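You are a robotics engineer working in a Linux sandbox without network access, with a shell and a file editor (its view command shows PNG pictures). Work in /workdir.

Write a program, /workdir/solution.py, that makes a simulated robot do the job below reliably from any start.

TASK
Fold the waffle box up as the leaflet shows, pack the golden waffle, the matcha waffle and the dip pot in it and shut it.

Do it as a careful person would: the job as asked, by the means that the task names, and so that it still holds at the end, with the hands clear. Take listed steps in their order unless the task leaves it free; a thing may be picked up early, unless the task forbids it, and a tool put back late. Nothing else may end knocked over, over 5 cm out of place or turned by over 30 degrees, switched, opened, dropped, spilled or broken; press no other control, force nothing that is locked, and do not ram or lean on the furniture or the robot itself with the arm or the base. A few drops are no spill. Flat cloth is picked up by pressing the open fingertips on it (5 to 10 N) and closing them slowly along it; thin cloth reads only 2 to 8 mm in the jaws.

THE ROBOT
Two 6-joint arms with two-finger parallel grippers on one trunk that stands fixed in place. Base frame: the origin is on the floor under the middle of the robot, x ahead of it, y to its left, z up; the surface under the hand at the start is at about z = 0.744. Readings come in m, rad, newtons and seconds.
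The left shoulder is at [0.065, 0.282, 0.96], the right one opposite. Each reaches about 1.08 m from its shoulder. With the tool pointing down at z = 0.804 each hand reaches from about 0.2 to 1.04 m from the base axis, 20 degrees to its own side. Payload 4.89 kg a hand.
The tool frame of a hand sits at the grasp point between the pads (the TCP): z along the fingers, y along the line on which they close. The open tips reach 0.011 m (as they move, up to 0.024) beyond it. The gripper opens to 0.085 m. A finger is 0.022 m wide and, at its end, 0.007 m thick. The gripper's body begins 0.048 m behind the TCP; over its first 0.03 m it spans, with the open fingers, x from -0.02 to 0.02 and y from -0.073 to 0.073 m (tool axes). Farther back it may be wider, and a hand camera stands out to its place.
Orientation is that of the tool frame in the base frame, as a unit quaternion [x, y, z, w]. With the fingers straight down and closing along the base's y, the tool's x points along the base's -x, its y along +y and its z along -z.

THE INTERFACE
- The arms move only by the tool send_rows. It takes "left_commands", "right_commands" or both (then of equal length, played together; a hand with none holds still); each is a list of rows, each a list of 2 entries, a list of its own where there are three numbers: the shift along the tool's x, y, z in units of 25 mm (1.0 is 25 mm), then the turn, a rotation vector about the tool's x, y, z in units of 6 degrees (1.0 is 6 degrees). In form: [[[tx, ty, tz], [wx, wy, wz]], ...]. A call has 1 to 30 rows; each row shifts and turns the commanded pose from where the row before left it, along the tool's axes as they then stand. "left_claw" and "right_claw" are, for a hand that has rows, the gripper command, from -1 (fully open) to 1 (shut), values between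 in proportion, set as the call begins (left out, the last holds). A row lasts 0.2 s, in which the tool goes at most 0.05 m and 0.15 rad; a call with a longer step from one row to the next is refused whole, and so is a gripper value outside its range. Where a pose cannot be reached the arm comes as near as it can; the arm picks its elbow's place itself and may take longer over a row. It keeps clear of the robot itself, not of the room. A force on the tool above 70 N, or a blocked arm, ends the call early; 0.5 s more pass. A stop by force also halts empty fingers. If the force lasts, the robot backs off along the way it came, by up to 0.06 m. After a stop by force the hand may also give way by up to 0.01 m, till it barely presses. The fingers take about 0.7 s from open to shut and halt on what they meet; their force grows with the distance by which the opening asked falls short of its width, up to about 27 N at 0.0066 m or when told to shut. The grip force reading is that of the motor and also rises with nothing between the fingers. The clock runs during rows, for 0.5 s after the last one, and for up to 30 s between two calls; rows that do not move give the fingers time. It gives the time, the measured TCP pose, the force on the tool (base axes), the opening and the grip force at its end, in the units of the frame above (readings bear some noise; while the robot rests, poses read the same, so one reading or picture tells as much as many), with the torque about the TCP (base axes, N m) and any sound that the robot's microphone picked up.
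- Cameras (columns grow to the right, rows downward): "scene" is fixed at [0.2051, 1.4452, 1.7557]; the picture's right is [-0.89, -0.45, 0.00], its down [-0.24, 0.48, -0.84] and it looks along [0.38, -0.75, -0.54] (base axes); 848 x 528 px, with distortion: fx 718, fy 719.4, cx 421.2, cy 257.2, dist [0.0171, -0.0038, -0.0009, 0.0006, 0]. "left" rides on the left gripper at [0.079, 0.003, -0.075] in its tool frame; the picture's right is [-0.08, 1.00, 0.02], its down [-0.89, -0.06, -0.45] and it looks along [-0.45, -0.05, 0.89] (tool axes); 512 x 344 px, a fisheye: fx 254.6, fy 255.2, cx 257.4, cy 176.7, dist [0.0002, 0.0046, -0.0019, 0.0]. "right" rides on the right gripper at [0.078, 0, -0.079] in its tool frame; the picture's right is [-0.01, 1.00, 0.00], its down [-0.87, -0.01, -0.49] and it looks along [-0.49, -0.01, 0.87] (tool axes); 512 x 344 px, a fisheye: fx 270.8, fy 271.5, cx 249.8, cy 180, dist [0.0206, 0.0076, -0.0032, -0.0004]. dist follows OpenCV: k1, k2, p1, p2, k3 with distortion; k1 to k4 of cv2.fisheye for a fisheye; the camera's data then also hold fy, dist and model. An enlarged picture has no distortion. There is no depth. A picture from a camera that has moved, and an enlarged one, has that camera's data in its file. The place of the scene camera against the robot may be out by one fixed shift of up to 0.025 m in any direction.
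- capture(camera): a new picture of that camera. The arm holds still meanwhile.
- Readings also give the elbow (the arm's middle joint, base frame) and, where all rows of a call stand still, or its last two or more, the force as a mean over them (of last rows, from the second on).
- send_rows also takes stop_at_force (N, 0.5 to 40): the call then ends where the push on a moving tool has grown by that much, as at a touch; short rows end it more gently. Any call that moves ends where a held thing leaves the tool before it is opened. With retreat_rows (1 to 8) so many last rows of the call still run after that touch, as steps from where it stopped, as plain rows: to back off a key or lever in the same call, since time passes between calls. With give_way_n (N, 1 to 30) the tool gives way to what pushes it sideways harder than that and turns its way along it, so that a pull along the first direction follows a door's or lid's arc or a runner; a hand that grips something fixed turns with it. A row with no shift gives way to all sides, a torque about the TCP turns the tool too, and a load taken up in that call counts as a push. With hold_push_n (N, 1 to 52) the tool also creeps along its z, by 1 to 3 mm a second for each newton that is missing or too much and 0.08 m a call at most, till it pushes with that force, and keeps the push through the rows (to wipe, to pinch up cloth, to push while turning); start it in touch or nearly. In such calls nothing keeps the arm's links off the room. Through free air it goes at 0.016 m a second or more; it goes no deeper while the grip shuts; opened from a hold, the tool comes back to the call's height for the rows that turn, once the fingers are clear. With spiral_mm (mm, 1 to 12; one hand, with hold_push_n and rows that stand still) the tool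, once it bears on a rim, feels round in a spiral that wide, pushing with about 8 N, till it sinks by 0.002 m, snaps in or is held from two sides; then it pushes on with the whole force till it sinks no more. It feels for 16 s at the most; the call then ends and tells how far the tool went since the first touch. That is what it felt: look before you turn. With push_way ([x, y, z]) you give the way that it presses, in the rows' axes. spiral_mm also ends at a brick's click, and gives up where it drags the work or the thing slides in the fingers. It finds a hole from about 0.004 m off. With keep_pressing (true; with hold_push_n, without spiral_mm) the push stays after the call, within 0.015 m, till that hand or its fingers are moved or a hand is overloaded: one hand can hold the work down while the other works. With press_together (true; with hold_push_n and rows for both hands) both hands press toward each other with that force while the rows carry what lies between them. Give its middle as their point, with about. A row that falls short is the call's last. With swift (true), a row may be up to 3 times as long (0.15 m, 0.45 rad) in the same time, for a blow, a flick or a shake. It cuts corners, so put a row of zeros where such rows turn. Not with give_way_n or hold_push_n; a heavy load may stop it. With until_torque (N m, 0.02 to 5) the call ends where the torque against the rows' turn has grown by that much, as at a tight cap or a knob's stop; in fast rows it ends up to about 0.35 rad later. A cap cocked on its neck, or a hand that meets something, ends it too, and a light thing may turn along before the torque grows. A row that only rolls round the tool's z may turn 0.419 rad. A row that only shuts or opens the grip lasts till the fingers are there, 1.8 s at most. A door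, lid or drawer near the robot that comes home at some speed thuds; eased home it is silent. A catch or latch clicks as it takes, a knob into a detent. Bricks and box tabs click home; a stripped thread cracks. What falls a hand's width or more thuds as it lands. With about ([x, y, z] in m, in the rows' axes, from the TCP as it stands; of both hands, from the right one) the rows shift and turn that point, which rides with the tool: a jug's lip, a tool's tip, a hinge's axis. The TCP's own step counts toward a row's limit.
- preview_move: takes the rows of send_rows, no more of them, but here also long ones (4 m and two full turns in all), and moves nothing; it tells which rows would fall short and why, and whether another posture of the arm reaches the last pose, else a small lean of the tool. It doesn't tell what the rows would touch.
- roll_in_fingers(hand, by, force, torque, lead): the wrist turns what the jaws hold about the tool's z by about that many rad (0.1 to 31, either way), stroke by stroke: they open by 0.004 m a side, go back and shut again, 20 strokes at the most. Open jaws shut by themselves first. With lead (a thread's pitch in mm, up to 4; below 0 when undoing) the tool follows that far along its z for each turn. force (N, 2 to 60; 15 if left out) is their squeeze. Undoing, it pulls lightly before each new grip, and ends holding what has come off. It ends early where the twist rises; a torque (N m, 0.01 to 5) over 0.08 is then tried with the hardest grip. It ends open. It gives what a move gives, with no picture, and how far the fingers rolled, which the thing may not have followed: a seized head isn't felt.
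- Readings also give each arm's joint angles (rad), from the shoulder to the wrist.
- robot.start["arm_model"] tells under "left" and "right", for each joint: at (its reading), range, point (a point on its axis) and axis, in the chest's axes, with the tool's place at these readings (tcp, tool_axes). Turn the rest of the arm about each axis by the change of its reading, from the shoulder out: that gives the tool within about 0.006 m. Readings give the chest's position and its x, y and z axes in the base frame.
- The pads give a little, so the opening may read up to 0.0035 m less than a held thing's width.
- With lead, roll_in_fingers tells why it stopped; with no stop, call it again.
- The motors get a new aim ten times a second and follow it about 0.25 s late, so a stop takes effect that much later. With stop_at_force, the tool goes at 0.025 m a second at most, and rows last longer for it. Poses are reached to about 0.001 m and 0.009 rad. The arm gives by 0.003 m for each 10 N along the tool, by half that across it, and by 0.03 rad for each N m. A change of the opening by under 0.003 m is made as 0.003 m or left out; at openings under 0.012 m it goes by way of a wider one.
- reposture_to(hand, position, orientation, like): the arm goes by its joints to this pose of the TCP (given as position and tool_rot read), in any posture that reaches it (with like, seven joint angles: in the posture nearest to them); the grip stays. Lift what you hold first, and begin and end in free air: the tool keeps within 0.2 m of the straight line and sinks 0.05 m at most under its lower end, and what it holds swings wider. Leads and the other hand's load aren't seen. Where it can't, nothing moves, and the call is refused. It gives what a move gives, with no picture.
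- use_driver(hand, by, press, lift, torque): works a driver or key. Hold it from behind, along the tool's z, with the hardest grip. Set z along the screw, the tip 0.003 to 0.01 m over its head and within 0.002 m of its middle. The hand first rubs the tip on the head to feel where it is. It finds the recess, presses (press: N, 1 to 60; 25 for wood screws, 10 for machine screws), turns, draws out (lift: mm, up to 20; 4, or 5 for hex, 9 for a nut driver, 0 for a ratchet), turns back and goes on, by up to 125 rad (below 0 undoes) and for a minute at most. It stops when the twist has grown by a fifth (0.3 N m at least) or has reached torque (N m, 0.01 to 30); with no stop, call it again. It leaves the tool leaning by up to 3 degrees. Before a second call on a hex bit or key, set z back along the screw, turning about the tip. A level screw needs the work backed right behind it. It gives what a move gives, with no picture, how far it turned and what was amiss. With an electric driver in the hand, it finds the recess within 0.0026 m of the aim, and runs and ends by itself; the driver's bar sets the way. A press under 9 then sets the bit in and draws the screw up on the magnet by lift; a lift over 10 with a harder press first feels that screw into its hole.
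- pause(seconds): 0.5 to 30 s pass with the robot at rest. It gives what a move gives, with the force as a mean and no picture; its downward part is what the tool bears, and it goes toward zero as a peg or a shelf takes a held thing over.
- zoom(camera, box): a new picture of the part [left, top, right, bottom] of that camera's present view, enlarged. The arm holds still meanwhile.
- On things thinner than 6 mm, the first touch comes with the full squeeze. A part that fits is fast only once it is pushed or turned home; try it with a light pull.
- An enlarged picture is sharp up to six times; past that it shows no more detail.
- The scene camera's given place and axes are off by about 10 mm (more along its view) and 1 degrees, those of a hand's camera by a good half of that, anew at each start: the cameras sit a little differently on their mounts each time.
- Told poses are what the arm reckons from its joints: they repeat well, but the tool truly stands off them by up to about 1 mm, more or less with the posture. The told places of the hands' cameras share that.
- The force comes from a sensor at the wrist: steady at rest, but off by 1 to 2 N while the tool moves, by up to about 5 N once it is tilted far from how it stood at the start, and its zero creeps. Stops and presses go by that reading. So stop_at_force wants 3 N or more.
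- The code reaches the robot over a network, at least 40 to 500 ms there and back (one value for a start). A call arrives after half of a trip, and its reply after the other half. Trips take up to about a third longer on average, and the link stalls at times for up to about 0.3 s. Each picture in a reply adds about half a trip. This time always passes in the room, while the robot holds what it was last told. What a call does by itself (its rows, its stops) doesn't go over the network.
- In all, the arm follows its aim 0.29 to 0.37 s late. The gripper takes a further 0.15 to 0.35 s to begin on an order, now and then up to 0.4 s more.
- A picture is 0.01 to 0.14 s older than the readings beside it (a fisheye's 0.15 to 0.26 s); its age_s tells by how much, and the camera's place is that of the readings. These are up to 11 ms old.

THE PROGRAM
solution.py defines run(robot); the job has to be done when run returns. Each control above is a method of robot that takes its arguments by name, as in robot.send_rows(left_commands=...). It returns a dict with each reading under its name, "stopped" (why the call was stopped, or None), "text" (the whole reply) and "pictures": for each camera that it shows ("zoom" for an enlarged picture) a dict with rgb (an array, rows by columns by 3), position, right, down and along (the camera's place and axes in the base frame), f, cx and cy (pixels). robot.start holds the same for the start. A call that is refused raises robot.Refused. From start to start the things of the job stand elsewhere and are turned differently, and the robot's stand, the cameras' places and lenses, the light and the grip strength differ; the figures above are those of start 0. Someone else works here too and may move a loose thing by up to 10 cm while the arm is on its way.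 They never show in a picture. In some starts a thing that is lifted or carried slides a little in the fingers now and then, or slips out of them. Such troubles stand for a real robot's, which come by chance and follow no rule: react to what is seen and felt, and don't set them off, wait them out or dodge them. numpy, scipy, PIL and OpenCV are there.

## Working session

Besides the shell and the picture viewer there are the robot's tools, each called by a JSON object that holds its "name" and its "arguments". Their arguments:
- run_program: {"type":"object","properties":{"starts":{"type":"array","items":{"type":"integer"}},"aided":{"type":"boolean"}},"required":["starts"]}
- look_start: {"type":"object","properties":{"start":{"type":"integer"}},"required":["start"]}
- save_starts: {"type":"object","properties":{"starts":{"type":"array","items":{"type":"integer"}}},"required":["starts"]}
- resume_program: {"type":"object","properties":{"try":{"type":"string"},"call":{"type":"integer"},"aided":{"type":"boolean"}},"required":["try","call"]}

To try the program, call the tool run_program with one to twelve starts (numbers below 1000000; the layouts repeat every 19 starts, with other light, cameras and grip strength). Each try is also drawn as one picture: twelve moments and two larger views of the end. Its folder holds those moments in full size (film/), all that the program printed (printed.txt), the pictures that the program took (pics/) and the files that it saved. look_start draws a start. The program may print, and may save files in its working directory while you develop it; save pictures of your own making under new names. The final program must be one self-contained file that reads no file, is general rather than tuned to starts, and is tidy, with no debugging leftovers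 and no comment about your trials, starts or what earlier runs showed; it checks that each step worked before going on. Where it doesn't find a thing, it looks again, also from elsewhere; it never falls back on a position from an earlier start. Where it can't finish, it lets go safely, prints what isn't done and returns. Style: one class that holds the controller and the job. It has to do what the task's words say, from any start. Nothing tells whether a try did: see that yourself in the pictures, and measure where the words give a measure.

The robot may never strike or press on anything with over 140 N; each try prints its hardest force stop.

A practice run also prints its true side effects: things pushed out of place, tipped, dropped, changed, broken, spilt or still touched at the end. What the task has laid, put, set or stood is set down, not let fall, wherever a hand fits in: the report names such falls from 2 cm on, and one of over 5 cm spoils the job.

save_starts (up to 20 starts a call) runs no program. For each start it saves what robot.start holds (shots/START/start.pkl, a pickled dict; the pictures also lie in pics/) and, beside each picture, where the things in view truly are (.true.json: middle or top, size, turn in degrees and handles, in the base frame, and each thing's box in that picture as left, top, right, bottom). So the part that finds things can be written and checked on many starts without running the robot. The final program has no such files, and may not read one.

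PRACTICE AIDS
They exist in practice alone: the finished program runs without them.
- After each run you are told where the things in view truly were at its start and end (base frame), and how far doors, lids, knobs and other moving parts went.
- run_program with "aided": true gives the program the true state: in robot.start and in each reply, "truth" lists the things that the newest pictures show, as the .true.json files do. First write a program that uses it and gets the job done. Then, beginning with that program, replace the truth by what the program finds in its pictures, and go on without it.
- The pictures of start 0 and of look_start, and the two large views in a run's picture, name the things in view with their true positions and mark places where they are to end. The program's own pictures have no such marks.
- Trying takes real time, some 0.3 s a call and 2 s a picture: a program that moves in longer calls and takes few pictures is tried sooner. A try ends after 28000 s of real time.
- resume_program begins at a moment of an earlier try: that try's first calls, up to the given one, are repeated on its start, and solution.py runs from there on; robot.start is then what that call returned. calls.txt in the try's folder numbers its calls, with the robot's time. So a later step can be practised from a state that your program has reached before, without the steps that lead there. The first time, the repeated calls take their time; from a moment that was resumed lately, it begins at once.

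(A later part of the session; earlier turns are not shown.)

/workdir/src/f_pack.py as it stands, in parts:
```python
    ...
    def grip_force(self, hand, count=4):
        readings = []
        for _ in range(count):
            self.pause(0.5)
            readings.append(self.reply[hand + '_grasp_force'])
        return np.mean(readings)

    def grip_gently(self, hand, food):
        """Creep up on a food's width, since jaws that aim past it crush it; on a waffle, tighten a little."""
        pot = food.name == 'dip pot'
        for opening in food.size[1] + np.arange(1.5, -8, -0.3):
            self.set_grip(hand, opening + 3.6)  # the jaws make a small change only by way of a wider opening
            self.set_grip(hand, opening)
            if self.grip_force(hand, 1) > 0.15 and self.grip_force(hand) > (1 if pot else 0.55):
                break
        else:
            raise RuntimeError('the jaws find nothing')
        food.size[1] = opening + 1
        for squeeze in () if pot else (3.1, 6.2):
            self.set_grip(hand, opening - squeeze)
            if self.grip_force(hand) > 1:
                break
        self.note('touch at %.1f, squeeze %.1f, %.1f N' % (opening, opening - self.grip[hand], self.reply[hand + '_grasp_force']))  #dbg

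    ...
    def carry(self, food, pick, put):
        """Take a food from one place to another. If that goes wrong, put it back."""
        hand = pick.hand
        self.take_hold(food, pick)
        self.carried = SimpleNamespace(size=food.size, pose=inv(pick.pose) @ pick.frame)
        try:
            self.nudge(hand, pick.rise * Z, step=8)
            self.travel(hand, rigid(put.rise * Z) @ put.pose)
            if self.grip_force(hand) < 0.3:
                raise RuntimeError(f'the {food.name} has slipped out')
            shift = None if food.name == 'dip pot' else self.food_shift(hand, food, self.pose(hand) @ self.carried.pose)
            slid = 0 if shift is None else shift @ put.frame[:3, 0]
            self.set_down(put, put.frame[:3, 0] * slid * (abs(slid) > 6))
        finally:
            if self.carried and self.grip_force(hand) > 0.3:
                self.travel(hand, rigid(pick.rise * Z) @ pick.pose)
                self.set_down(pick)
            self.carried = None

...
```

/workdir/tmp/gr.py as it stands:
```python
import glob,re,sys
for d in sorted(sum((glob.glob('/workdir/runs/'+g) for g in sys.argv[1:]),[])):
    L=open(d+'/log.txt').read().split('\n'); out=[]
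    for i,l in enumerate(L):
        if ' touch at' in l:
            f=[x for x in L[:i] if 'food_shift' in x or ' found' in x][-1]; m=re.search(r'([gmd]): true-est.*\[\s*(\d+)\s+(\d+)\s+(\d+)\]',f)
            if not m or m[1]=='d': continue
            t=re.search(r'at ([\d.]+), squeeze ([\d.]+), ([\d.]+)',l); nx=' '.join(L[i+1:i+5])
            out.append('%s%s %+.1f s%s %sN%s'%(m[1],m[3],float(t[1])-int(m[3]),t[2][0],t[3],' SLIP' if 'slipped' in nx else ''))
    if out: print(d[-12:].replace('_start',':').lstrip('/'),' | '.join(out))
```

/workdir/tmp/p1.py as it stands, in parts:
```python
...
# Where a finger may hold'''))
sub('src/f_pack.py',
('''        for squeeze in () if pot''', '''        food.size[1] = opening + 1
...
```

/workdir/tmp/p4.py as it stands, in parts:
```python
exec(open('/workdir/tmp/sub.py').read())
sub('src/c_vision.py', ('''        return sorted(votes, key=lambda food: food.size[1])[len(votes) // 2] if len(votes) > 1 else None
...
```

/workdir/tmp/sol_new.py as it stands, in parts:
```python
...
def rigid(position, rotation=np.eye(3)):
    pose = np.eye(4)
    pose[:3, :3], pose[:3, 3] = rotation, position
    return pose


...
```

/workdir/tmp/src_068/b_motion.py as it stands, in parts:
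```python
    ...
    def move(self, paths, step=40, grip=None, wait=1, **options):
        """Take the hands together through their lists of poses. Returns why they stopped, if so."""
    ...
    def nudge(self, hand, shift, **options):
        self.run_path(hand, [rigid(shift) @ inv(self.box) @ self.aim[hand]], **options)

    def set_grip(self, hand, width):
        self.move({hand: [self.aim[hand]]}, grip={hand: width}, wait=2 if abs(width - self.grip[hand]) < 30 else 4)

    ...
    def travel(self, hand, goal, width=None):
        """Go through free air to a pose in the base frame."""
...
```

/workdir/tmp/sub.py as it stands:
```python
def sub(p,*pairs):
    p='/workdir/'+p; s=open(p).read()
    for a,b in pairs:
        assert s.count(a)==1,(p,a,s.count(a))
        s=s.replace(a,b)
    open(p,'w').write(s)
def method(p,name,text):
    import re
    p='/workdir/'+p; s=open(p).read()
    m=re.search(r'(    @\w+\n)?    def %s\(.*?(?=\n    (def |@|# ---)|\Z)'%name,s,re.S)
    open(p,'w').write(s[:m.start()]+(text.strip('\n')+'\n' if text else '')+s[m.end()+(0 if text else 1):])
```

```bash
cd /workdir && cat src/b_motion.py src/g_run.py
```

```text
    # ------------------------------------------------------------------ moving

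    def pose(self, hand):
        rotation = Rotation.from_quat(self.reply[hand + '_tool_rot']).as_matrix()
        return rigid(1000 * np.array(self.reply[hand + '_position']), rotation)

    def width(self, hand):
        return 1000 * self.reply[hand + '_gripper_width']

    def force(self, hand):
        """The force on the tool since it was last in free air, in the box's axes."""
        return (self.reply[hand + '_ft_force'] - self.tare[hand]) @ self.box[:3, :3]

    def spot(self, hand, spot=TIP):
        """Where a spot of the tool is, in the box frame."""
        return apply(inv(self.box) @ self.pose(hand), spot)

    def move(self, paths, step=40, grip=None, wait=1, **options):
        """Take the hands together through their lists of poses. Returns why they stopped, if so."""
        self.grip.update(grip or {})
        tracks = {hand: [self.aim[hand]] for hand in paths}
        for goals in zip(*paths.values()):
            legs = [inv(track[-1]) @ goal for track, goal in zip(tracks.values(), goals)]
            legs = [(leg[:3, 3], Rotation.from_matrix(leg[:3, :3]).as_rotvec()) for leg in legs]
            count = 1 + int(max(max(norm(shift) / step, norm(spin) / 0.14) for shift, spin in legs))
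            for track, (shift, spin) in zip(tracks.values(), legs):
                track += [track[-1] @ rigid(shift * t, Rotation.from_rotvec(spin * t).as_matrix())
                          for t in np.arange(1, count + 1) / count]
        for track in tracks.values():
            track += track[-1:] * wait
        for first in range(0, len(track) - 1, 30):
            call = dict(options)
            for hand in tracks:
                part = tracks[hand][first:first + 31]
                rows = [inv(a) @ b for a, b in zip(part, part[1:])]
                call[hand + '_commands'] = [
                    [np.round(row[:3, 3] / 25, 7).tolist(),
                     np.round(Rotation.from_matrix(row[:3, :3]).as_rotvec(degrees=True) / 6, 7).tolist()]
                    for row in rows]
                if first == 0 and hand in (grip or {}):
                    call[hand + '_claw'] = float(np.clip(1 - 2 * grip[hand] / OPEN, -1, 1))
            try:
                self.reply = self.robot.send_rows(**call)
            except self.robot.Refused as refusal:
                return str(refusal)
            self.clicks += self.reply['text'].partition('heard:')[2].partition('\n')[0].count('click')
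            self.heard_log()  #dbg
            stopped = self.reply['stopped'] or ('out of reach' if 'short by' in self.reply['text'] else None)
            for hand in tracks:
                self.aim[hand] = self.pose(hand) if stopped else tracks[hand][first:first + 31][-1]
            if stopped:
                self.keep_holding(paths)
                if 'left the tool' not in stopped:
                    return stopped
                done = first + np.argmin([norm(pose - self.aim[hand]) for pose in track[first:first + 31]])
                return self.move({hand: track[done:] for hand, track in tracks.items()}, step, grip, 0, **options)
        return None

    def keep_holding(self, moving):
        """A stop also ends the push of the hand that holds the box down; take that up again."""
        if self.holder and self.holder.hand not in moving:
            hand = self.holder.hand
            if self.force(hand)[2] < self.holder.hold.force / 2:
                goal, self.aim[hand] = self.aim[hand], self.pose(hand)
                self.move({hand: [goal]}, step=4)

    def run_path(self, hand, path, width=None, **options):
        """Take one hand through poses in the box frame."""
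        grip = None if width is None else {hand: width}
        stopped = self.move({hand: [self.box @ pose for pose in path]}, grip=grip, **options)
        if stopped:
            raise RuntimeError(f'the {hand} arm stopped: {stopped}')

    def nudge(self, hand, shift, **options):
        self.run_path(hand, [rigid(shift) @ inv(self.box) @ self.aim[hand]], **options)

    def set_grip(self, hand, width):
        self.move({hand: [self.aim[hand]]}, grip={hand: width}, wait=2 if abs(width - self.grip[hand]) < 30 else 4)

    def pause(self, seconds):
        self.reply = self.robot.pause(seconds=seconds)

    def leaflet_sheet(self):
        """The pose of the leaflet's middle, with x up the sheet and z out of its face."""
        return level(self.leaflet) @ rigid(0, turn(Y, -LEAFLET_SLOPE)) @ rigid(X * LEAFLET_LENGTH / 2)

    def room_blocks(self):
        """Table, leaflet, counter and its shelf; until these are found, all as low as the leaflet."""
        if self.leaflet is None:
            return [(rigid((1300, 0, self.place[2])), vec(1000, 3000, LEAFLET_LENGTH * sin(LEAFLET_SLOPE)))]
        return [(rigid((0, 0, self.place[2] - 500)), vec(3000, 3000, 500)),
                (self.leaflet_sheet(), vec(LEAFLET_LENGTH, LEAFLET_WIDTH, 0) / 2 + 6),
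                (level(self.corner) @ rigid((0, -500, 0)), vec(3000, 500, 370)),
                (level(self.corner) @ rigid((0, -500, 350)), vec(3000, 612, 28))]

    def card_blocks(self, **changes):
        poses = panel_poses(self.box, {**self.angles, **changes})
        return [(poses[name] @ rigid((panel.corners.min(0) + panel.corners.max(0)) / 2),
                 np.ptp(panel.corners, axis=0) / 2 + 1.5 * Z) for name, panel in PANELS.items()]

    def food_blocks(self):
        """The foods, but for the one that is being worked on."""
        return [(frame @ level(food.place) @ rigid(Z * food.size[2] / 2), food.size / 2)
                for frame, foods in ((np.eye(4), self.foods), (self.box, self.packed))
                for name, food in foods.items() if name != self.subject]

    def shape(self, hand):
        return arm_shape(hand, self.pose(hand), self.width(hand))

    @staticmethod
    def clearance(shape, blocks, other=None, skip=0):
        """Room to spare at each pose of an arm, not counting its first balls (skip)."""
        gaps = (block_gaps(shape.centres[:, skip:], blocks) - shape.radii[skip:]).min(1)
        if other is not None:
            gaps = np.minimum(gaps, 0.6 * arm_gaps(shape, other))
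        return np.minimum(gaps, shape.spare)

    def route(self, hand, goal, width):
        """Poses on a free way to the goal, with any food kept level, and the most by which they lack clearance."""
        start, end, rest = stances(hand, np.array([self.aim[hand], goal, self.rest_pose(hand)]))
        blocks = self.room_blocks() + self.card_blocks() + self.food_blocks()
        other = self.shape(OTHER[hand])
        random, spread = np.random.default_rng(self.retries), vec(60, 60, 40, 0.25, 0.25, 0, 30)

        def raised(stance, height):
            return np.r_[stance[:2], max(stance[2], self.place[2] + height), stance[3:]]

        def ways():
            for height in (0, 120, 180, 250, 320):
                yield start, raised(start, height), raised(end, height), end
                for aside, share in product((0, 50, 100, 150) if self.carried else (), (0.75, 0.5, 0.25)):
                    via = start + share * (end - start) + np.r_[turn(Z, self.corner[3]) @ X * aside, 0, 0, 0, 0]
                    yield start, raised(via, height), raised(end, height), end
            for _ in range(100):
                via = random.normal(random.dirichlet((1, 1, 1)) @ np.array([start, end, rest]), spread)
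                heights = random.uniform(60, 280, 3)
                yield start, raised(start, heights[0]), raised(via, heights[1]), raised(end, heights[2]), end
            for _ in range(200):
                k = random.integers(1, len(best.way) - 1)
                yield *best.way[:k], raised(random.normal(best.way[k], spread / 3), 60), *best.way[k + 1:]

        best = None
        for way in ways():
            rows = [start]
            for a, b in zip(way, way[1:]):
                steps = norm(b[:3] - a[:3]) / 38, norm(b[3:6] - a[3:6]) / 0.12, abs(b[6] - a[6]) / 7
                if max(steps) > 0:
                    rows += [*np.linspace(a, b, int(max(steps)) + 2)[1:], b]
            poses, load = stance_poses(hand, np.array(rows)), []
            if self.carried:
                held, half = self.carried.pose, np.ptp(self.carried.size[:2]) / 2
                load = [(*apply(held, vec((-half, 0, 12), (half, 0, 12))), 30, 3)]
                poses[:, :3, :3] = [turn(Z, yaw) @ held[:3, :3].T for yaw in heading((poses @ held)[:, :3, 0])]
            gaps = self.clearance(arm_shape(hand, poses, width, load), blocks, other)
            count = np.arange(len(gaps))
            wanted = np.minimum(15, np.minimum(gaps[0] + 2 * count, gaps[-1] + 2 * count[::-1]))
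            lack = norm(np.maximum(wanted - gaps, 0), 8)
            if self.carried and apply(inv(level(self.corner)), poses[:, :3, 3])[:, 0].min() < 25:
                lack += 5
            if best is None or lack < best.lack:
                best = SimpleNamespace(way=way, poses=poses, lack=lack)
            if lack < 2:
                break
        return best.poses, best.lack

    def travel(self, hand, goal, width=None):
        """Go through free air to a pose in the base frame."""
        width = self.grip[hand] if width is None else width
        if width < self.grip[hand]:
            self.set_grip(hand, width)
        poses, lack = self.route(hand, goal, width)
        self.note('travel', hand, len(poses), 'lack %.1f' % lack) if lack > 2 else 0  #dbg
        if lack > 11:
            raise RuntimeError(f'the {hand} arm has no free way')
        stopped = self.move({hand: poses}, grip={hand: width}, wait=2)
        if stopped:
            raise RuntimeError(f'the {hand} arm stopped: {stopped}')
        miss = self.pose(hand) - goal
        if norm(miss[:3, 3]) > 1.5 or norm(miss[:3, :3]) > 0.018:
            self.note('resync', hand, miss[:3, 3], '%.3f' % norm(miss[:3, :3]))  #dbg
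            self.aim[hand] = self.pose(hand)
            self.move({hand: [goal]}, wait=2)
        self.tare[hand] = np.array(self.reply[hand + '_ft_force'])

    def rest_pose(self, hand):
        """A pose near the arm's base, swung as far from the box as the room allows."""
        base = ARM_BASE * MIRROR[hand]
        poses = []
        for swing in range(50 if hand == 'left' or self.corner is not None else 0, -30, -10):
            rotation = turn(Z, heading(self.place[:3] - base) - swing * MIRROR[hand][1])
            poses.append(rigid(base + rotation @ vec(420, 0, REST_HEIGHT - base[2]), rotation @ DOWN))
        gaps = self.clearance(arm_shape(hand, poses, OPEN), self.room_blocks())
        return poses[np.argmax(np.minimum(gaps, 60))]

    def park(self, hand):
        goal = self.rest_pose(hand)
        if norm(self.aim[hand][:3, 3] - goal[:3, 3]) > 30:
            self.travel(hand, goal)


    # ------------------------------------------------------------------ the job

    def back_off(self):
        """Take both hands away from the work, the one that holds the box last."""
        for hand in HANDS:
            if not self.holder or hand != self.holder.hand:
                with suppress(RuntimeError):
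                    if self.spot(hand)[2] < 110:
                        self.lift_off(hand)
                with suppress(RuntimeError):
                    self.park(hand)
        self.let_go()

    def attempt(self, step, subject, *arguments):
        """Do a step; if it goes wrong, back off, see how things stand and try again."""
        self.subject = subject
        for self.retries in range(4):
            self.note('STEP', step.__name__, subject)  #dbg
            try:
                if self.retries:
                    self.back_off()
                    self.park('right')
                    self.inspect('left', *(name for name in np.ravel(subject) if name in PANELS))
                return step(subject, *arguments)
            except RuntimeError as error:
                self.note('TROUBLE', error)  #dbg
                trouble = error
        raise trouble

    def steps(self):
        """The leaflet's folds in its order, then the packing and the lid."""
        near, far = self.near, OTHER[self.near]
        sides = sorted((near + ' side', far + ' side'),
                       key=lambda name: -min(15, self.pair(self.lifts(name), ON_FLOOR, {name: 151}, -40).score))
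        return [*((self.fold_up, name, ON_FLOOR, 151, 12) for name in sides),
                *((self.fold_ear, f'{side} {end} ear') for end in ('back', 'front') for side in (far, near)),
                (self.break_wall, FRONT, [(15, 7, 15), (72, 12, 15)], (33, 3, 8)),
                (self.roll_front, FRONT),
                (self.break_wall, BACK, [(15, 5, 12), (66, 5, 15), (90, 25, 15)], (30, 5, 12)),
                *((self.fold_up, side + ' wing', ON_LID, 161, 6) for side in (near, far)),
                (self.fold_up, 'flap', ON_LID),
                *((step, name) for name in FOODS[:2] for step in (self.pack, self.push_aside)),
                (self.pack, FOODS[2]),
                (self.draw_in, FOODS[2]),
                (self.raise_lid, BACK),
                (self.shut, BACK)]

    def run(self):
        """Do the job and leave the hands clear; tell what isn't done, if anything."""
        undone = None
        try:
            self.survey()
            undone = self.steps()
            while undone:
                self.attempt(*undone[0])
                del undone[0]
        except RuntimeError as error:
            words = [f"{step.__name__.replace('_', ' ')} ({', '.join(np.ravel(subject))})" for step, subject, *_ in undone or ()]
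            print(f"Gave up because {error}. Not done: {'; '.join(words) or 'the whole job'}.")
        with suppress(RuntimeError):
            self.back_off()


def run(robot):
    WaffleBoxJob(robot).run()
```

```bash
cd /workdir && grep -n -i "touch at\|STOP\|TROUBLE\|left the tool" runs/070_start134/log.txt runs/070_start140/log.txt | cut -c1-200; cat seg.sh; python3 tmp/gr.py 'runs/07*' | tail -50
```

```text
runs/070_start134/log.txt:192:990 >> ['stopped in row 10 (right hand): the force on the tool passed its limit at 70 N (the readings are from after the stop); the commanded pose is now the m']
runs/070_start134/log.txt:193:993 TROUBLE the right arm stopped: stopped in row 10 (right hand): the force on the tool passed its limit at 70 N (the readings are from after the stop); the commanded po
runs/070_start134/log.txt:305:1705 >> ['stopped in row 3 (right hand): the held thing left the tool; the commanded pose is now the measured one']
runs/070_start134/log.txt:306:1730 touch at 46.3, squeeze 6.2, 0.8 N
runs/070_start134/log.txt:334:2010 touch at 47.5, squeeze 3.1, 1.0 N
runs/070_start134/log.txt:335:2016 >> ['heard: thud', 'stopped in row 14 (right hand): the held thing left the tool; the commanded pose is now the measured one']
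runs/070_start134/log.txt:336:2032 TROUBLE the matcha waffle has slipped out
runs/070_start134/log.txt:350:2122 TROUBLE the matcha waffle can't be found
runs/070_start134/log.txt:364:2208 TROUBLE the matcha waffle can't be found
runs/070_start134/log.txt:375:2289 TROUBLE the matcha waffle can't be found
runs/070_start140/log.txt:323:1838 >> ['stopped in row 3 (left hand): the held thing left the tool; the commanded pose is now the measured one']
runs/070_start140/log.txt:324:1848 >> ['stopped in row 3 (left hand): the held thing left the tool; the commanded pose is now the measured one']
runs/070_start140/log.txt:325:1855 touch at 48.7, squeeze 6.2, 0.0 N
runs/070_start140/log.txt:326:1872 TROUBLE the golden waffle has slipped out
runs/070_start140/log.txt:343:2042 touch at 42.6, squeeze 3.1, 2.6 N
runs/070_start140/log.txt:371:2321 touch at 48.7, squeeze 3.1, 1.5 N
runs/070_start140/log.txt:400:2581 touch at 42.4, squeeze 0.0, 2.9 N
runs/070_start140/log.txt:402:2615 >> ["stopped in row 12 (left hand): the force on the tool changed by as much as was asked; the commanded pose now lies on the row's line, as far along as t"]
runs/070_start140/log.txt:411:2709 touch at 43.6, squeeze 0.0, 0.9 N
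#!/bin/bash
# usage: seg.sh run t0 t1
awk -v a=$2 -v b=$3 '$1>=a && $1<=b' /workdir/runs/$1/log.txt | grep -v '^[0-9]* view ' | sed 's/  */ /g; s/\[ /[/g; s/ \]/]/g' | cut -c1-200
```

```bash
cd /workdir && cat tmp/gr.py; ls runs/070_start134 | head -20; python3 tmp/gr.py '06[6-8]*' | tail -70; python3 tmp/gr.py '070*'
```

```text
import glob,re,sys
for d in sorted(sum((glob.glob('/workdir/runs/'+g) for g in sys.argv[1:]),[])):
    L=open(d+'/log.txt').read().split('\n'); out=[]
    for i,l in enumerate(L):
        if ' touch at' in l:
            f=[x for x in L[:i] if 'food_shift' in x or ' found' in x][-1]; m=re.search(r'([gmd]): true-est.*\[\s*(\d+)\s+(\d+)\s+(\d+)\]',f)
            if not m or m[1]=='d': continue
            t=re.search(r'at ([\d.]+), squeeze ([\d.]+), ([\d.]+)',l); nx=' '.join(L[i+1:i+5])
            out.append('%s%s %+.1f s%s %sN%s'%(m[1],m[3],float(t[1])-int(m[3]),t[2][0],t[3],' SLIP' if 'slipped' in nx else ''))
    if out: print(d[-12:].replace('_start',':').lstrip('/'),' | '.join(out))
calls.txt
film
film.png
log.txt
pics
printed.txt
solution.py
view001.pkl
view002.pkl
view003.pkl
view004.pkl
view005.pkl
view006.pkl
view007.pkl
view008.pkl
view009.pkl
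view010.pkl
view011.pkl
view012.pkl
view013.pkl
066:102 g50 -2.1 s6 1.3N | m50 -0.6 s6 1.4N
066:104 g49 -0.6 s3 1.4N | g49 -0.9 s3 1.2N | m49 -1.5 s3 2.3N
066:108 g52 -0.6 s3 3.2N | g52 -0.6 s3 2.8N | m52 -1.4 s3 4.6N
066:96 g48 -0.2 s3 1.8N | m48 -0.5 s3 2.1N
066:97 g47 -0.4 s3 3.8N | g47 -1.8 s3 4.4N | m47 -1.0 s3 3.6N | m47 -1.2 s3 4.2N
066:98 g50 +0.2 s3 1.6N | m50 -0.5 s3 3.9N | m50 -0.5 s3 3.3N | m50 -0.6 s3 2.6N
067:100 g49 +0.5 s3 2.4N | m49 -0.3 s3 2.2N
067:102 g50 -2.8 s6 1.3N | m50 -1.5 s6 1.5N
067:105 g46 -0.9 s6 1.9N | m46 -0.1 s6 1.5N
067:106 g45 -1.7 s3 2.3N | m45 -0.8 s3 2.3N
067:107 g46 -1.0 s3 2.0N | m46 -1.4 s3 1.8N
067:109 g52 -0.4 s3 1.0N | g52 -1.9 s3 1.4N | m52 -0.4 s3 1.4N
067:110 g44 +0.4 s3 1.7N | g44 -0.5 s3 2.2N | m44 +0.4 s3 2.3N
067:112 g48 -0.5 s3 1.5N | m48 +0.5 s6 2.9N | m48 -0.5 s3 2.1N
067:113 g48 -1.5 s3 3.6N | m48 -0.9 s3 3.5N
067:97 g47 -0.6 s3 3.2N | m47 -0.4 s3 3.4N | m47 -1.1 s3 4.7N
067:99 g51 +0.2 s6 1.5N
068:101 g48 -0.4 s3 2.9N | m48 -0.5 s3 4.0N
068:104 g49 -0.6 s3 1.1N | g49 -1.2 s3 1.5N | m49 -1.4 s3 2.3N
068:106 g45 -1.3 s3 2.1N | m45 -0.4 s3 1.2N
068:111 g51 -0.4 s3 2.7N | m51 -0.7 s3 3.0N | m51 -0.5 s3 3.5N
068:114 g47 -0.6 s3 1.6N | m47 -0.5 s3 2.2N | m47 -0.8 s3 2.5N
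068:115 g48 -0.6 s3 1.6N | m48 -0.1 s3 1.0N
068:117 g50 -1.1 s3 1.7N | m50 -0.4 s3 1.2N | m50 -0.3 s3 1.0N
068:120 g48 -0.4 s3 2.3N | m48 -0.4 s3 3.5N
068:127 g52 -0.5 s3 3.4N | g52 -1.2 s3 4.0N | m52 -0.9 s3 5.2N
068:130 g51 +0.2 s3 2.1N | m51 +0.5 s3 1.6N | m51 -0.4 s3 2.2N
068:99 g51 -0.6 s6 1.0N | m51 -0.5 s6 1.3N
070:134 g48 -1.7 s6 0.8N | m48 -0.5 s3 1.0N SLIP
070:135 g47 -0.6 s3 1.6N | m47 -0.7 s3 1.3N | m47 -1.4 s3 2.2N
070:136 g50 -0.3 s3 2.0N | m50 +0.4 s3 1.4N | m50 -0.3 s3 1.7N
070:137 g51 -1.2 s3 1.5N | m51 -0.4 s3 2.1N
070:138 g49 +0.4 s3 2.8N | m49 +0.4 s3 2.9N
070:140 g50 -1.3 s6 0.0N SLIP | g50 -7.4 s3 2.6N | m50 -1.3 s3 1.5N
070:141 g48 -0.5 s3 1.1N | m48 -0.3 s3 1.3N | m48 -1.3 s6 4.4N
070:143 g46 -0.6 s3 1.3N | m46 -0.2 s3 1.2N
070:145 g46 -1.4 s3 7.8N | m46 -1.3 s3 7.3N
070:150 g48 -0.5 s3 1.9N | m48 +0.5 s3 1.0N | m48 -0.4 s3 2.1N
```

```bash
cd /workdir && ./seg.sh 070_start134 1900 2130; tail -5 runs/070_start134/printed.txt | cut -c1-300
```

```text
2010 touch at 47.5, squeeze 3.1, 1.0 N
2016 >> ['heard: thud', 'stopped in row 14 (right hand): the held thing left the tool; the commanded pose is now the measured one']
2032 TROUBLE the matcha waffle has slipped out
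2032 STEP pack matcha waffle
2046 box 0.76 0.78 0.79 0.76 true-est [-0.9 -0.9 -0.7] yaw 0.3 t0 BW 32/31 L 5/6
2058 box 0.67 0.70 0.67 0.67 true-est [-1.2 -0.7 -0.7] yaw 0.2 t0 BW 33/31 L 2/6
2072 resync left [-1.2 -0.7 -1.7] 0.004
2103 resync left [1.1 1.7 -0.7] 0.005
2122 TROUBLE the matcha waffle can't be found
2122 STEP pack matcha waffle
Gave up because the matcha waffle can't be found. Not done: pack (matcha waffle); push aside (matcha waffle); pack (dip pot); draw in (dip pot); raise lid (back wall, lid, flap); shut (back wall, lid, flap).
```

```bash
cd /workdir && grep -B3 "touch at" runs/06[6-8]*/log.txt runs/070*/log.txt | grep "left the tool" | cut -c1-110; cat src/d_plan.py
```

```text
runs/066_start102/log.txt-1543 >> ['stopped in row 3 (left hand): the held thing left the tool; the commanded 
runs/066_start96/log.txt-1628 >> ['stopped in row 3 (right hand): the held thing left the tool; the commanded 
runs/067_start102/log.txt-1678 >> ['stopped in row 3 (left hand): the held thing left the tool; the commanded 
runs/067_start102/log.txt-1697 >> ['stopped in row 3 (left hand): the held thing left the tool; the commanded 
runs/067_start105/log.txt-1806 >> ['stopped in row 3 (right hand): the held thing left the tool; the commanded
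runs/068_start117/log.txt-1293 >> ['stopped in row 3 (right hand): the held thing left the tool; the commanded
runs/068_start120/log.txt-1494 >> ['stopped in row 3 (right hand): the held thing left the tool; the commanded
runs/068_start127/log.txt-1674 >> ['stopped in row 3 (right hand): the held thing left the tool; the commanded
runs/070_start134/log.txt-1705 >> ['stopped in row 3 (right hand): the held thing left the tool; the commanded
runs/070_start140/log.txt-1838 >> ['stopped in row 3 (left hand): the held thing left the tool; the commanded 
runs/070_start140/log.txt-1848 >> ['stopped in row 3 (left hand): the held thing left the tool; the commanded 
runs/070_start141/log.txt-2029 >> ['stopped in row 3 (right hand): the held thing left the tool; the commanded

    # ------------------------------------------------------------------ sharing out the work

    @staticmethod
    def strokes(name, rows, width, rolls=(90, -90), shifts=(0,), hands=HANDS, leans=(0, -12, 12, -25, 25)):
        """The ways in which a hand can make a stroke across this panel's crease."""
        crease = level(np.r_[PANELS[name].hinge[:2], 0, heading(PANELS[name].out)])
        ways = [SimpleNamespace(hand=hand, frame=crease @ rigid(shift * Y), width=width, cost=abs(lean) / 3,
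                                grip=turn(X, lean) @ turn(Z, roll) @ DOWN)
                for hand, roll, lean, shift in product(hands, rolls, leans, shifts)]
        for way in ways:
            way.poses = stroke(way, rows, width)
        return ways

    def room_for(self, shape, card, skip):
        """Room at each pose of an arm whose first balls (skip) may touch the card; 25 is plenty."""
        table, *room = self.room_blocks()
        gaps = [self.clearance(shape, room), 2 * self.clearance(shape, self.food_blocks()),
                3 * self.clearance(shape, [table], skip=6), 3 * self.clearance(shape, card, skip=skip)]
        return np.minimum(np.min(gaps, 0), 25)

    def rank(self, ways, card):
        """The ways, the best first. A way may have partners, one of which the other hand is to take."""
        for way in ways:
            way.shape = arm_shape(way.hand, self.box @ np.array(way.poses), way.width)
            way.room = self.room_for(way.shape, card, 12).min()
            if hasattr(way, 'partners'):
                way.partner = self.rank(way.partners, card)[0]
                way.room = min(way.room, way.partner.room, 2 * arm_gaps(way.shape, way.partner.shape).min())
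        return sorted(ways, key=lambda way: way.cost - way.room)

    def held_angles(self, hold):
        """The angles that change when the box is held down so: held by its lid, the tray tips up."""
        tipped = max(self.angles['floor'], self.angles['back wall'] + self.angles['lid'] - 3)
        return {'floor': min(tipped, 55), 'back wall': -3, 'lid': 0} if hold is ON_LID else {}

    def pair(self, ways, hold, folded, least):
        """The best way together with a pose in which the other hand holds the box, and their score."""
        held = self.held_angles(hold)
        stages = [self.card_blocks(**held, **dict(zip(folded, angles)))
                  for angles in np.linspace([self.angles[name] for name in folded], list(folded.values()), 6)]
        still = [blocks[0] for blocks in zip(*stages) if (blocks[0][0] == blocks[-1][0]).all()]
        swept = [block for blocks in zip(*stages) if (blocks[0][0] != blocks[-1][0]).any() for block in blocks]
        ways = self.rank(ways, still)
        best = SimpleNamespace(score=least, room=-np.inf)
        for hand in OTHER[ways[0].hand], ways[0].hand:
            own = [way for way in ways if way.hand != hand and way.room - way.cost + 5 > best.score]
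            if not own:
                continue
            poses = np.array([inv(self.box) @ self.pose(hand)] + [rigid(spot) @ pose for spot in hold.spots for pose in HOLDS])
            tips = poses[:, :3, 3] + TIP[2] * poses[:, :3, 2]
            shape = arm_shape(hand, self.box @ poses, 0)
            room = self.room_for(shape, still + swept, 6)
            costs = norm(tips - hold.spots.mean(0), axis=1) / 30 + 4 * (1 + poses[:, 2, 2])
            costs += self.retries * np.random.default_rng(self.retries).random(len(poses)) * 9
            costs[0] = -5 if self.holder and self.holder.hand == hand and self.holder.hold is hold else np.inf
            for way in own:
                off_line = abs(apply(inv(way.frame), tips)[:, 1]) / 4 if hold is ON_LID else 0
                total = costs + way.cost + off_line
                hopeful = np.flatnonzero(np.minimum(room, way.room) - total > best.score)
                if len(hopeful):
                    gaps = arm_gaps(SimpleNamespace(centres=shape.centres[hopeful], radii=shape.radii), way.shape)
                    gaps = np.minimum(np.minimum(gaps, room[hopeful]), way.room)
                    scores = gaps - total[hopeful] - 2 * np.maximum(10 - gaps, 0)
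                    k = scores.argmax()
                    if scores[k] > best.score:
                        best = SimpleNamespace(score=scores[k], room=gaps[k], way=way,
                                               hold=poses[hopeful[k]] if hopeful[k] else None)
                        best.why = way.room, room[hopeful[k]], hopeful[k]  #dbg
        return best

    def team_up(self, ways, hold, **folded):
        """Choose a way, and hold the box down with the other hand, clear of it and of the folded card."""
        plan = self.make_room(lambda least: self.pair(ways, hold, folded, least))
        self.note('team %s room %.0f cost %.0f hold %d' % (plan.way.hand, plan.room, plan.way.cost, plan.hold is not None), *(['(%.0f %.0f %d)' % plan.why] if plan.room < 15 else []))  #dbg
        hand = plan.way.hand
        if plan.hold is None:
            self.bear_down(OTHER[hand], hold.force)
        else:
            self.let_go()
            self.park(hand)
            self.hold_down(OTHER[hand], plan.hold, hold)
            self.find_held_box(hand)
        return plan.way

    def find_held_box(self, hand):
        before = self.box
        self.inspect(hand)
        if abs(apply(self.box - before, PANELS['floor'].corners)).max() > 20:
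            self.let_go()
            raise RuntimeError('the box has moved')

    def hold_down(self, hand, pose, hold):
        """Come down on card that the shut fingers touch in this pose, and push on it."""
        offset = vec(0, -35, 125) if hold is ON_LID else 65 * Z
        self.travel(hand, self.box @ rigid(offset) @ pose, 0)
        self.holder = SimpleNamespace(hand=hand, hold=hold, free={name: self.angles[name] for name in BACK[:2]})
        self.angles.update(self.held_angles(hold))
        self.run_path(hand, [rigid(6 * unit(offset)) @ pose], stop_at_force=7)
        outward = unit((self.aim[hand][:3, 3] - ARM_BASE * MIRROR[hand]) * (1, 1, 0)) @ self.box[:3, :3]
        self.run_path(hand, [pose, rigid(-(1.5 + hold.force / 4) * (Z + 0.18 * outward)) @ pose], step=4)
        self.bear_down(hand, hold.force)

    def bear_down(self, hand, force):
        """Bring a hand's push to this force, straight down."""
        for _ in range(4):
            excess = self.force(hand) - force * Z
            if norm(excess) > 3 and excess[2] > -0.8 * force:
                self.nudge(hand, excess / 3.1)
        self.log('press', hand)  #dbg
        if self.force(hand)[2] < force / 2:
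            raise RuntimeError(f'the {hand} hand finds nothing to press on')

    def lift_off(self, hand, height=80):
        """Ease a hand's push and raise it, as far as the room allows."""
        self.move({hand: [rigid(self.pose(hand)[:3, 3] + 3 * Z, self.aim[hand][:3, :3])]}, step=8, wait=0)
        poses = np.array([rigid(up * Z) @ self.aim[hand] for up in np.linspace(0, height, 9)])
        gaps = self.clearance(arm_shape(hand, poses, self.width(hand)), self.room_blocks()[1:])
        self.move({hand: poses[np.cumprod(gaps >= min(gaps[0], 0)) > 0][-1:]})

    def let_go(self):
        """Take away the hand that holds the box, and leave the tray standing flat."""
        if self.holder:
            hand = self.holder.hand
            self.park(OTHER[hand])
            if self.holder.hold is ON_LID:
                self.angles.update(self.holder.free)
            self.holder = None
            self.lift_off(hand)
        if self.angles['floor'] > 4:
            self.lower_tray()

    def lower_tray(self):
        """A tray that was tipped up may stay so, balanced by the lid; push its floor down."""
        rows = [(-30, 150, 12), (-50, 52 * np.tan(np.radians(self.angles['floor'])), 12)]
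        way = self.rank(self.strokes('back wall', rows, 0, rolls=(0, 180)), self.card_blocks())[0]
        self.note('tray %s room %.0f cost %.0f' % (way.hand, way.room, way.cost), self.box_error())  #dbg
        self.park(OTHER[way.hand])
        self.enter(way, rows[0])
        self.move({way.hand: [self.box @ pose for pose in stroke(way, [rows[1], (-52, 8, 12)])]}, stop_at_force=8)
        self.log('tray', way.hand)  #dbg
        self.angles['floor'] = 0
        self.sweep(way, rows[:1])
        self.inspect(way.hand)

    def awkwardness(self, place):
        """Grows as a place of the box lies far from an arm, askew to the table or near the counter."""
        reach = max(norm(apply(level(place), 60 * Y) - ARM_BASE * MIRROR[hand]) for hand in HANDS)
        along = apply(inv(level(self.corner)) @ level(place), 65 * Y)[1]
        return reach / 15 + abs(wrap(place[3] - self.corner[3], 180)) / 10 + max(0, 720 - along) / 25

    def other_places(self):
        """Places along the table's edge that the box can be slid to, the handiest first."""
        outline = vec(*product((-0.5, 0, 0.5), (-0.5, 0.5), (0, 1)))
        things = [apply(level(food.place), outline * food.size) for food in self.foods.values()]
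        things = np.concatenate(things + [apply(level(self.leaflet), np.linspace(-Y, Y, 12) * LEAFLET_WIDTH / 2)])
        card = self.card_blocks()

        def gap(place):
            return block_gaps(apply(self.box @ inv(level(place)), things), card).min()

        borne, margins = np.r_[PANELS['floor'].corners, [200 * Y]], vec(18, 18, 18, 18, 45)
        places, least = [], min(12, gap(self.place) - 2)
        for along, skew in product(range(300, 1000, 40), (-24, -12, 0, 12, 24)):
            yaw = skew + 90 - 90 * self.far
            middle = apply(level(self.corner), vec((margins - borne @ turn(Z, yaw)[0]).max(), along, 0))
            place = np.r_[middle[:2], self.place[2], self.place[3] + wrap(self.corner[3] + yaw - self.place[3])]
            if gap(place) > 35 and min(map(gap, np.linspace(self.place, place, 9))) > least:
                places.append(place)
        return sorted(places, key=self.awkwardness)

    def make_room(self, planner):
        """The planner's best plan. If it is cramped here and less so elsewhere, slide the box there first."""
        present, goal = planner(-40).score, None
        handles = [name for name in (self.near + ' side', OTHER[self.near] + ' side') if self.angles[name] > 70]
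        if handles:
            here, holder, best = self.place, self.holder, present - self.awkwardness(self.place) + 7
            self.holder = None
            for self.place in self.other_places():
                least = max(best + self.awkwardness(self.place), min(present, 18), -40)
                score = planner(least).score if least < 24 else least
                if score > least:
                    best, goal = score - self.awkwardness(self.place), self.place
            self.place, self.holder = here, holder
        if goal is not None:
            self.note('move by', goal - self.place, 'from %.0f' % present)  #dbg
            self.slide_box(handles[0], goal)
        plan = planner(-40)
        if plan.room < 0:
            raise RuntimeError('the hands have no room for it')
        return plan

    def slide_box(self, side, goal):
        """Pinch a standing side and slide the box to another place."""
        self.let_go()
        start = self.place.copy()
        moves = [inv(self.box) @ level(place) for place in np.linspace(start, goal, 8)]
        ways = self.strokes(side, [(1, 85, 0), (1, 34 if self.packed else 28, 0)], 0, shifts=(0, -30, 30))
        for way in ways:
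            way.poses += [move @ way.poses[1] for move in moves]
        way = self.rank(ways, [])[0]
        self.note('slide %s room %.0f cost %.0f' % (way.hand, way.room, way.cost))  #dbg
        if way.room < 0:
            raise RuntimeError('no hand can slide the box')
        self.park(OTHER[way.hand])
        self.find_held_box(way.hand)
        self.travel(way.hand, self.box @ way.poses[0], 40)
        self.run_path(way.hand, [way.poses[1]], stop_at_force=5)
        self.set_grip(way.hand, 0)
        self.run_path(way.hand, way.poses[2:], step=12)
        self.place += goal - start
        self.set_grip(way.hand, 40)
        self.nudge(way.hand, 60 * Z)
        self.find_held_box(way.hand)
```

```bash
cd /workdir && cp -r src tmp/src_070 && python3 - <<'EOF'
exec(open('/workdir/tmp/sub.py').read())
method('src/f_pack.py','grip_gently','''    def creep_up(self, hand, widest, force):
        """Shut the jaws in small steps till they bear on a food with this force; jaws that aim past it crush it."""
        for opening in np.arange(widest, widest - 9.5, -0.3):
            self.set_grip(hand, opening + 3.6)  # the jaws make a small change only by way of a wider opening
            self.set_grip(hand, opening)
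            if self.grip_force(hand, 1) > 0.15 and self.grip_force(hand) > force:
                return opening
        raise RuntimeError('the jaws find nothing')

    def grip_gently(self, hand, food):
        """Just touch the pot. Tighten on a waffle by the jaws' least step, but only while they bear on it."""
        pot = food.name == 'dip pot'
        food.size[1] = self.creep_up(hand, food.size[1] + 1.5, 1 if pot else 0.55) + 1
        enough = 1.5
        for _ in range(0 if pot else 3):
            self.set_grip(hand, self.grip[hand] - 3.1)
            force = self.grip_force(hand)
            self.note('squeezed %.1f N' % force)  #dbg
            if force > enough:
                break
            enough = 1
            if force < 0.55:  # the waffle has given way
                food.size[1] = self.creep_up(hand, self.grip[hand], 0.55) + 1
                enough = 0.7
        self.note('touch at %.1f, squeeze %.1f, %.1f N' % (food.size[1] - 1, food.size[1] - 1 - self.grip[hand], self.reply[hand + '_grasp_force']))  #dbg

    def feel_food(self, hand, food):
        if self.grip_force(hand) < 0.3:
            raise RuntimeError(f'the {food.name} has slipped out')
''')
sub('src/f_pack.py',('''            self.nudge(hand, pick.rise * Z, step=8)
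            self.travel(hand, rigid(put.rise * Z) @ put.pose)
            if self.grip_force(hand) < 0.3:
                raise RuntimeError(f'the {food.name} has slipped out')
''','''            self.nudge(hand, pick.rise * Z, step=8)
            self.feel_food(hand, food)
            self.travel(hand, rigid(put.rise * Z) @ put.pose)
            self.feel_food(hand, food)
'''))
sub('src/b_motion.py',("stopped = self.move({hand: poses}, grip={hand: width}, wait=2)","stopped = self.move({hand: poses}, 20 if self.carried else 40, {hand: width}, wait=2)"))
EOF
grep -n "def creep_up" -A36 src/f_pack.py | head -5; ./seg.sh 070_start148 1180 1480
```

```text
43:    def creep_up(self, hand, widest, force):
44-        """Shut the jaws in small steps till they bear on a food with this force; jaws that aim past it crush it."""
45-        for opening in np.arange(widest, widest - 9.5, -0.3):
46-            self.set_grip(hand, opening + 3.6)  # the jaws make a small change only by way of a wider opening
47-            self.set_grip(hand, opening)
1189 box 0.57 0.57 0.57 0.57 true-est [0.3 -0.7 -1.4] yaw 0.2 t0 BW 27/26 L 2/4
1210 press l at [-8.4 174.1 8.6] err [-3.2 0.3 26.2] F [-1.2 0.8 48.5] w0.0 BW=26.6 L=3 true-est [0. 9.4 39.6] yaw 0.2 t30
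1220 resync right [2.3 -0.1 1.4] 0.013
1221 box 0.76 0.71 0.74 0.76 true-est [-0.6 11.2 39.6] yaw -0.3 t30 F 28/? BW 1/27
1230 sw r [44.8 -0.1] F [0.9 0.9] H [-0.7 1. 48.8] [-0.6 11.2 39.6] yaw -0.3 t30
1234 sw r [-15.2 33.1] F [2. 3.9] LF=117.4 H [-0.9 1.2 48.6] [-0.6 11.2 39.6] yaw -0.3 t30
1236 sw r [44.4 75.1] F [0.3 -0.6] LF=59.4 H [-1.3 0.7 48.8] [-0.6 11.2 39.6] yaw -0.3 t30
1239 box 0.72 0.71 0.76 0.72 true-est [-0.4 11. 39.6] yaw -0.2 t30 F 28/? BW 1/27 F 58/59
1239 CHECK flap 
1239 STEP pack golden waffle
1252 resync right [0.9 0.7 1.9] 0.006
1256 tray left room 25 cost 0 true-est [0.1 -0.1 -1.4] yaw -0.2 t0
1267 tray l at [-0.5 23.2 8.4] err [-0.4 -1.3 0.3] F [-0. 0.1 0.6] w0.0 BW=29.3 L=4.9 true-est [0.1 -0.1 -1.4] yaw -0.2 t0
1268 sw l [-30.1 150.8] F [-0.8 -0.3] 
1274 box 0.60 0.58 0.58 0.60 true-est [0.2 -2. -1.4] yaw 0.3 t0 BW 32/29 L 3/5
1282 box 0.59 0.60 0.61 0.59 true-est [0.8 -1.5 -1.4] yaw 0.3 t0 BW 30/29 L 5/5
1289 resync left [-1.5 -2. 1.2] 0.010
1293 >> ['stopped in row 9 (right hand): the force on the tool passed its limit at 79 N (the readings are from after the stop); the commanded pose is now the me']
1293 TROUBLE the right arm stopped: stopped in row 9 (right hand): the force on the tool passed its limit at 79 N (the readings are from after the stop); the commanded pose is now the measured one
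1293 STEP pack golden waffle
1296 resync right [-1.9 -2.8 -3.1] 0.037
1303 resync left [-0.1 0.9 -1.8] 0.013
1304 box 0.65 0.66 0.66 0.65 true-est [-0.1 -1.9 -1.4] yaw 0.0 t0 BW 30/29 L 5/5
1313 box 0.66 0.67 0.66 0.66 true-est [0.1 -1.8 -1.4] yaw 0.1 t0 BW 31/29 L 4/5
1325 resync left [1.8 0.6 0.7] 0.010
1331 >> ['stopped in row 22 (right hand): the force on the tool passed its limit at 78 N (the readings are from after the stop); the commanded pose is now the m']
1331 TROUBLE the right arm stopped: stopped in row 22 (right hand): the force on the tool passed its limit at 78 N (the readings are from after the stop); the commanded pose is now the measured one
1331 STEP pack golden waffle
1337 resync right [0.9 -3. 1.] 0.021
1343 resync left [1.9 1.1 -0.5] 0.009
1345 box 0.65 0.63 0.63 0.65 true-est [0.4 -1.1 -1.4] yaw 0.0 t0 BW 31/29 L 4/5
1353 box 0.63 0.63 0.63 0.63 true-est [0.5 -1.3 -1.4] yaw 0.0 t0 BW 30/29 L 4/5
1365 resync left [1.1 1.9 -1.3] 0.008
1371 >> ['stopped in row 22 (right hand): the force on the tool passed its limit at 80 N (the readings are from after the stop); the commanded pose is now the m']
1371 TROUBLE the right arm stopped: stopped in row 22 (right hand): the force on the tool passed its limit at 80 N (the readings are from after the stop); the commanded pose is now the measured one
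1371 STEP pack golden waffle
1376 resync right [1.6 -2. 0.4] 0.022
1383 resync left [1.5 -0.7 3.2] 0.012
1384 box 0.65 0.64 0.62 0.65 true-est [0.3 -1.6 -1.4] yaw 0.1 t0 BW 31/29 L 3/5
1393 box 0.66 0.64 0.64 0.66 true-est [0.4 -1.5 -1.4] yaw 0.2 t0 BW 31/29 L 4/5
1409 >> ['stopped in row 21 (right hand): the force on the tool passed its limit at 75 N (the readings are from after the stop); the commanded pose is now the m']
1409 TROUBLE the right arm stopped: stopped in row 21 (right hand): the force on the tool passed its limit at 75 N (the readings are from after the stop); the commanded pose is now the measured one
1414 resync right [0.3 -2. 0.4] 0.018
```

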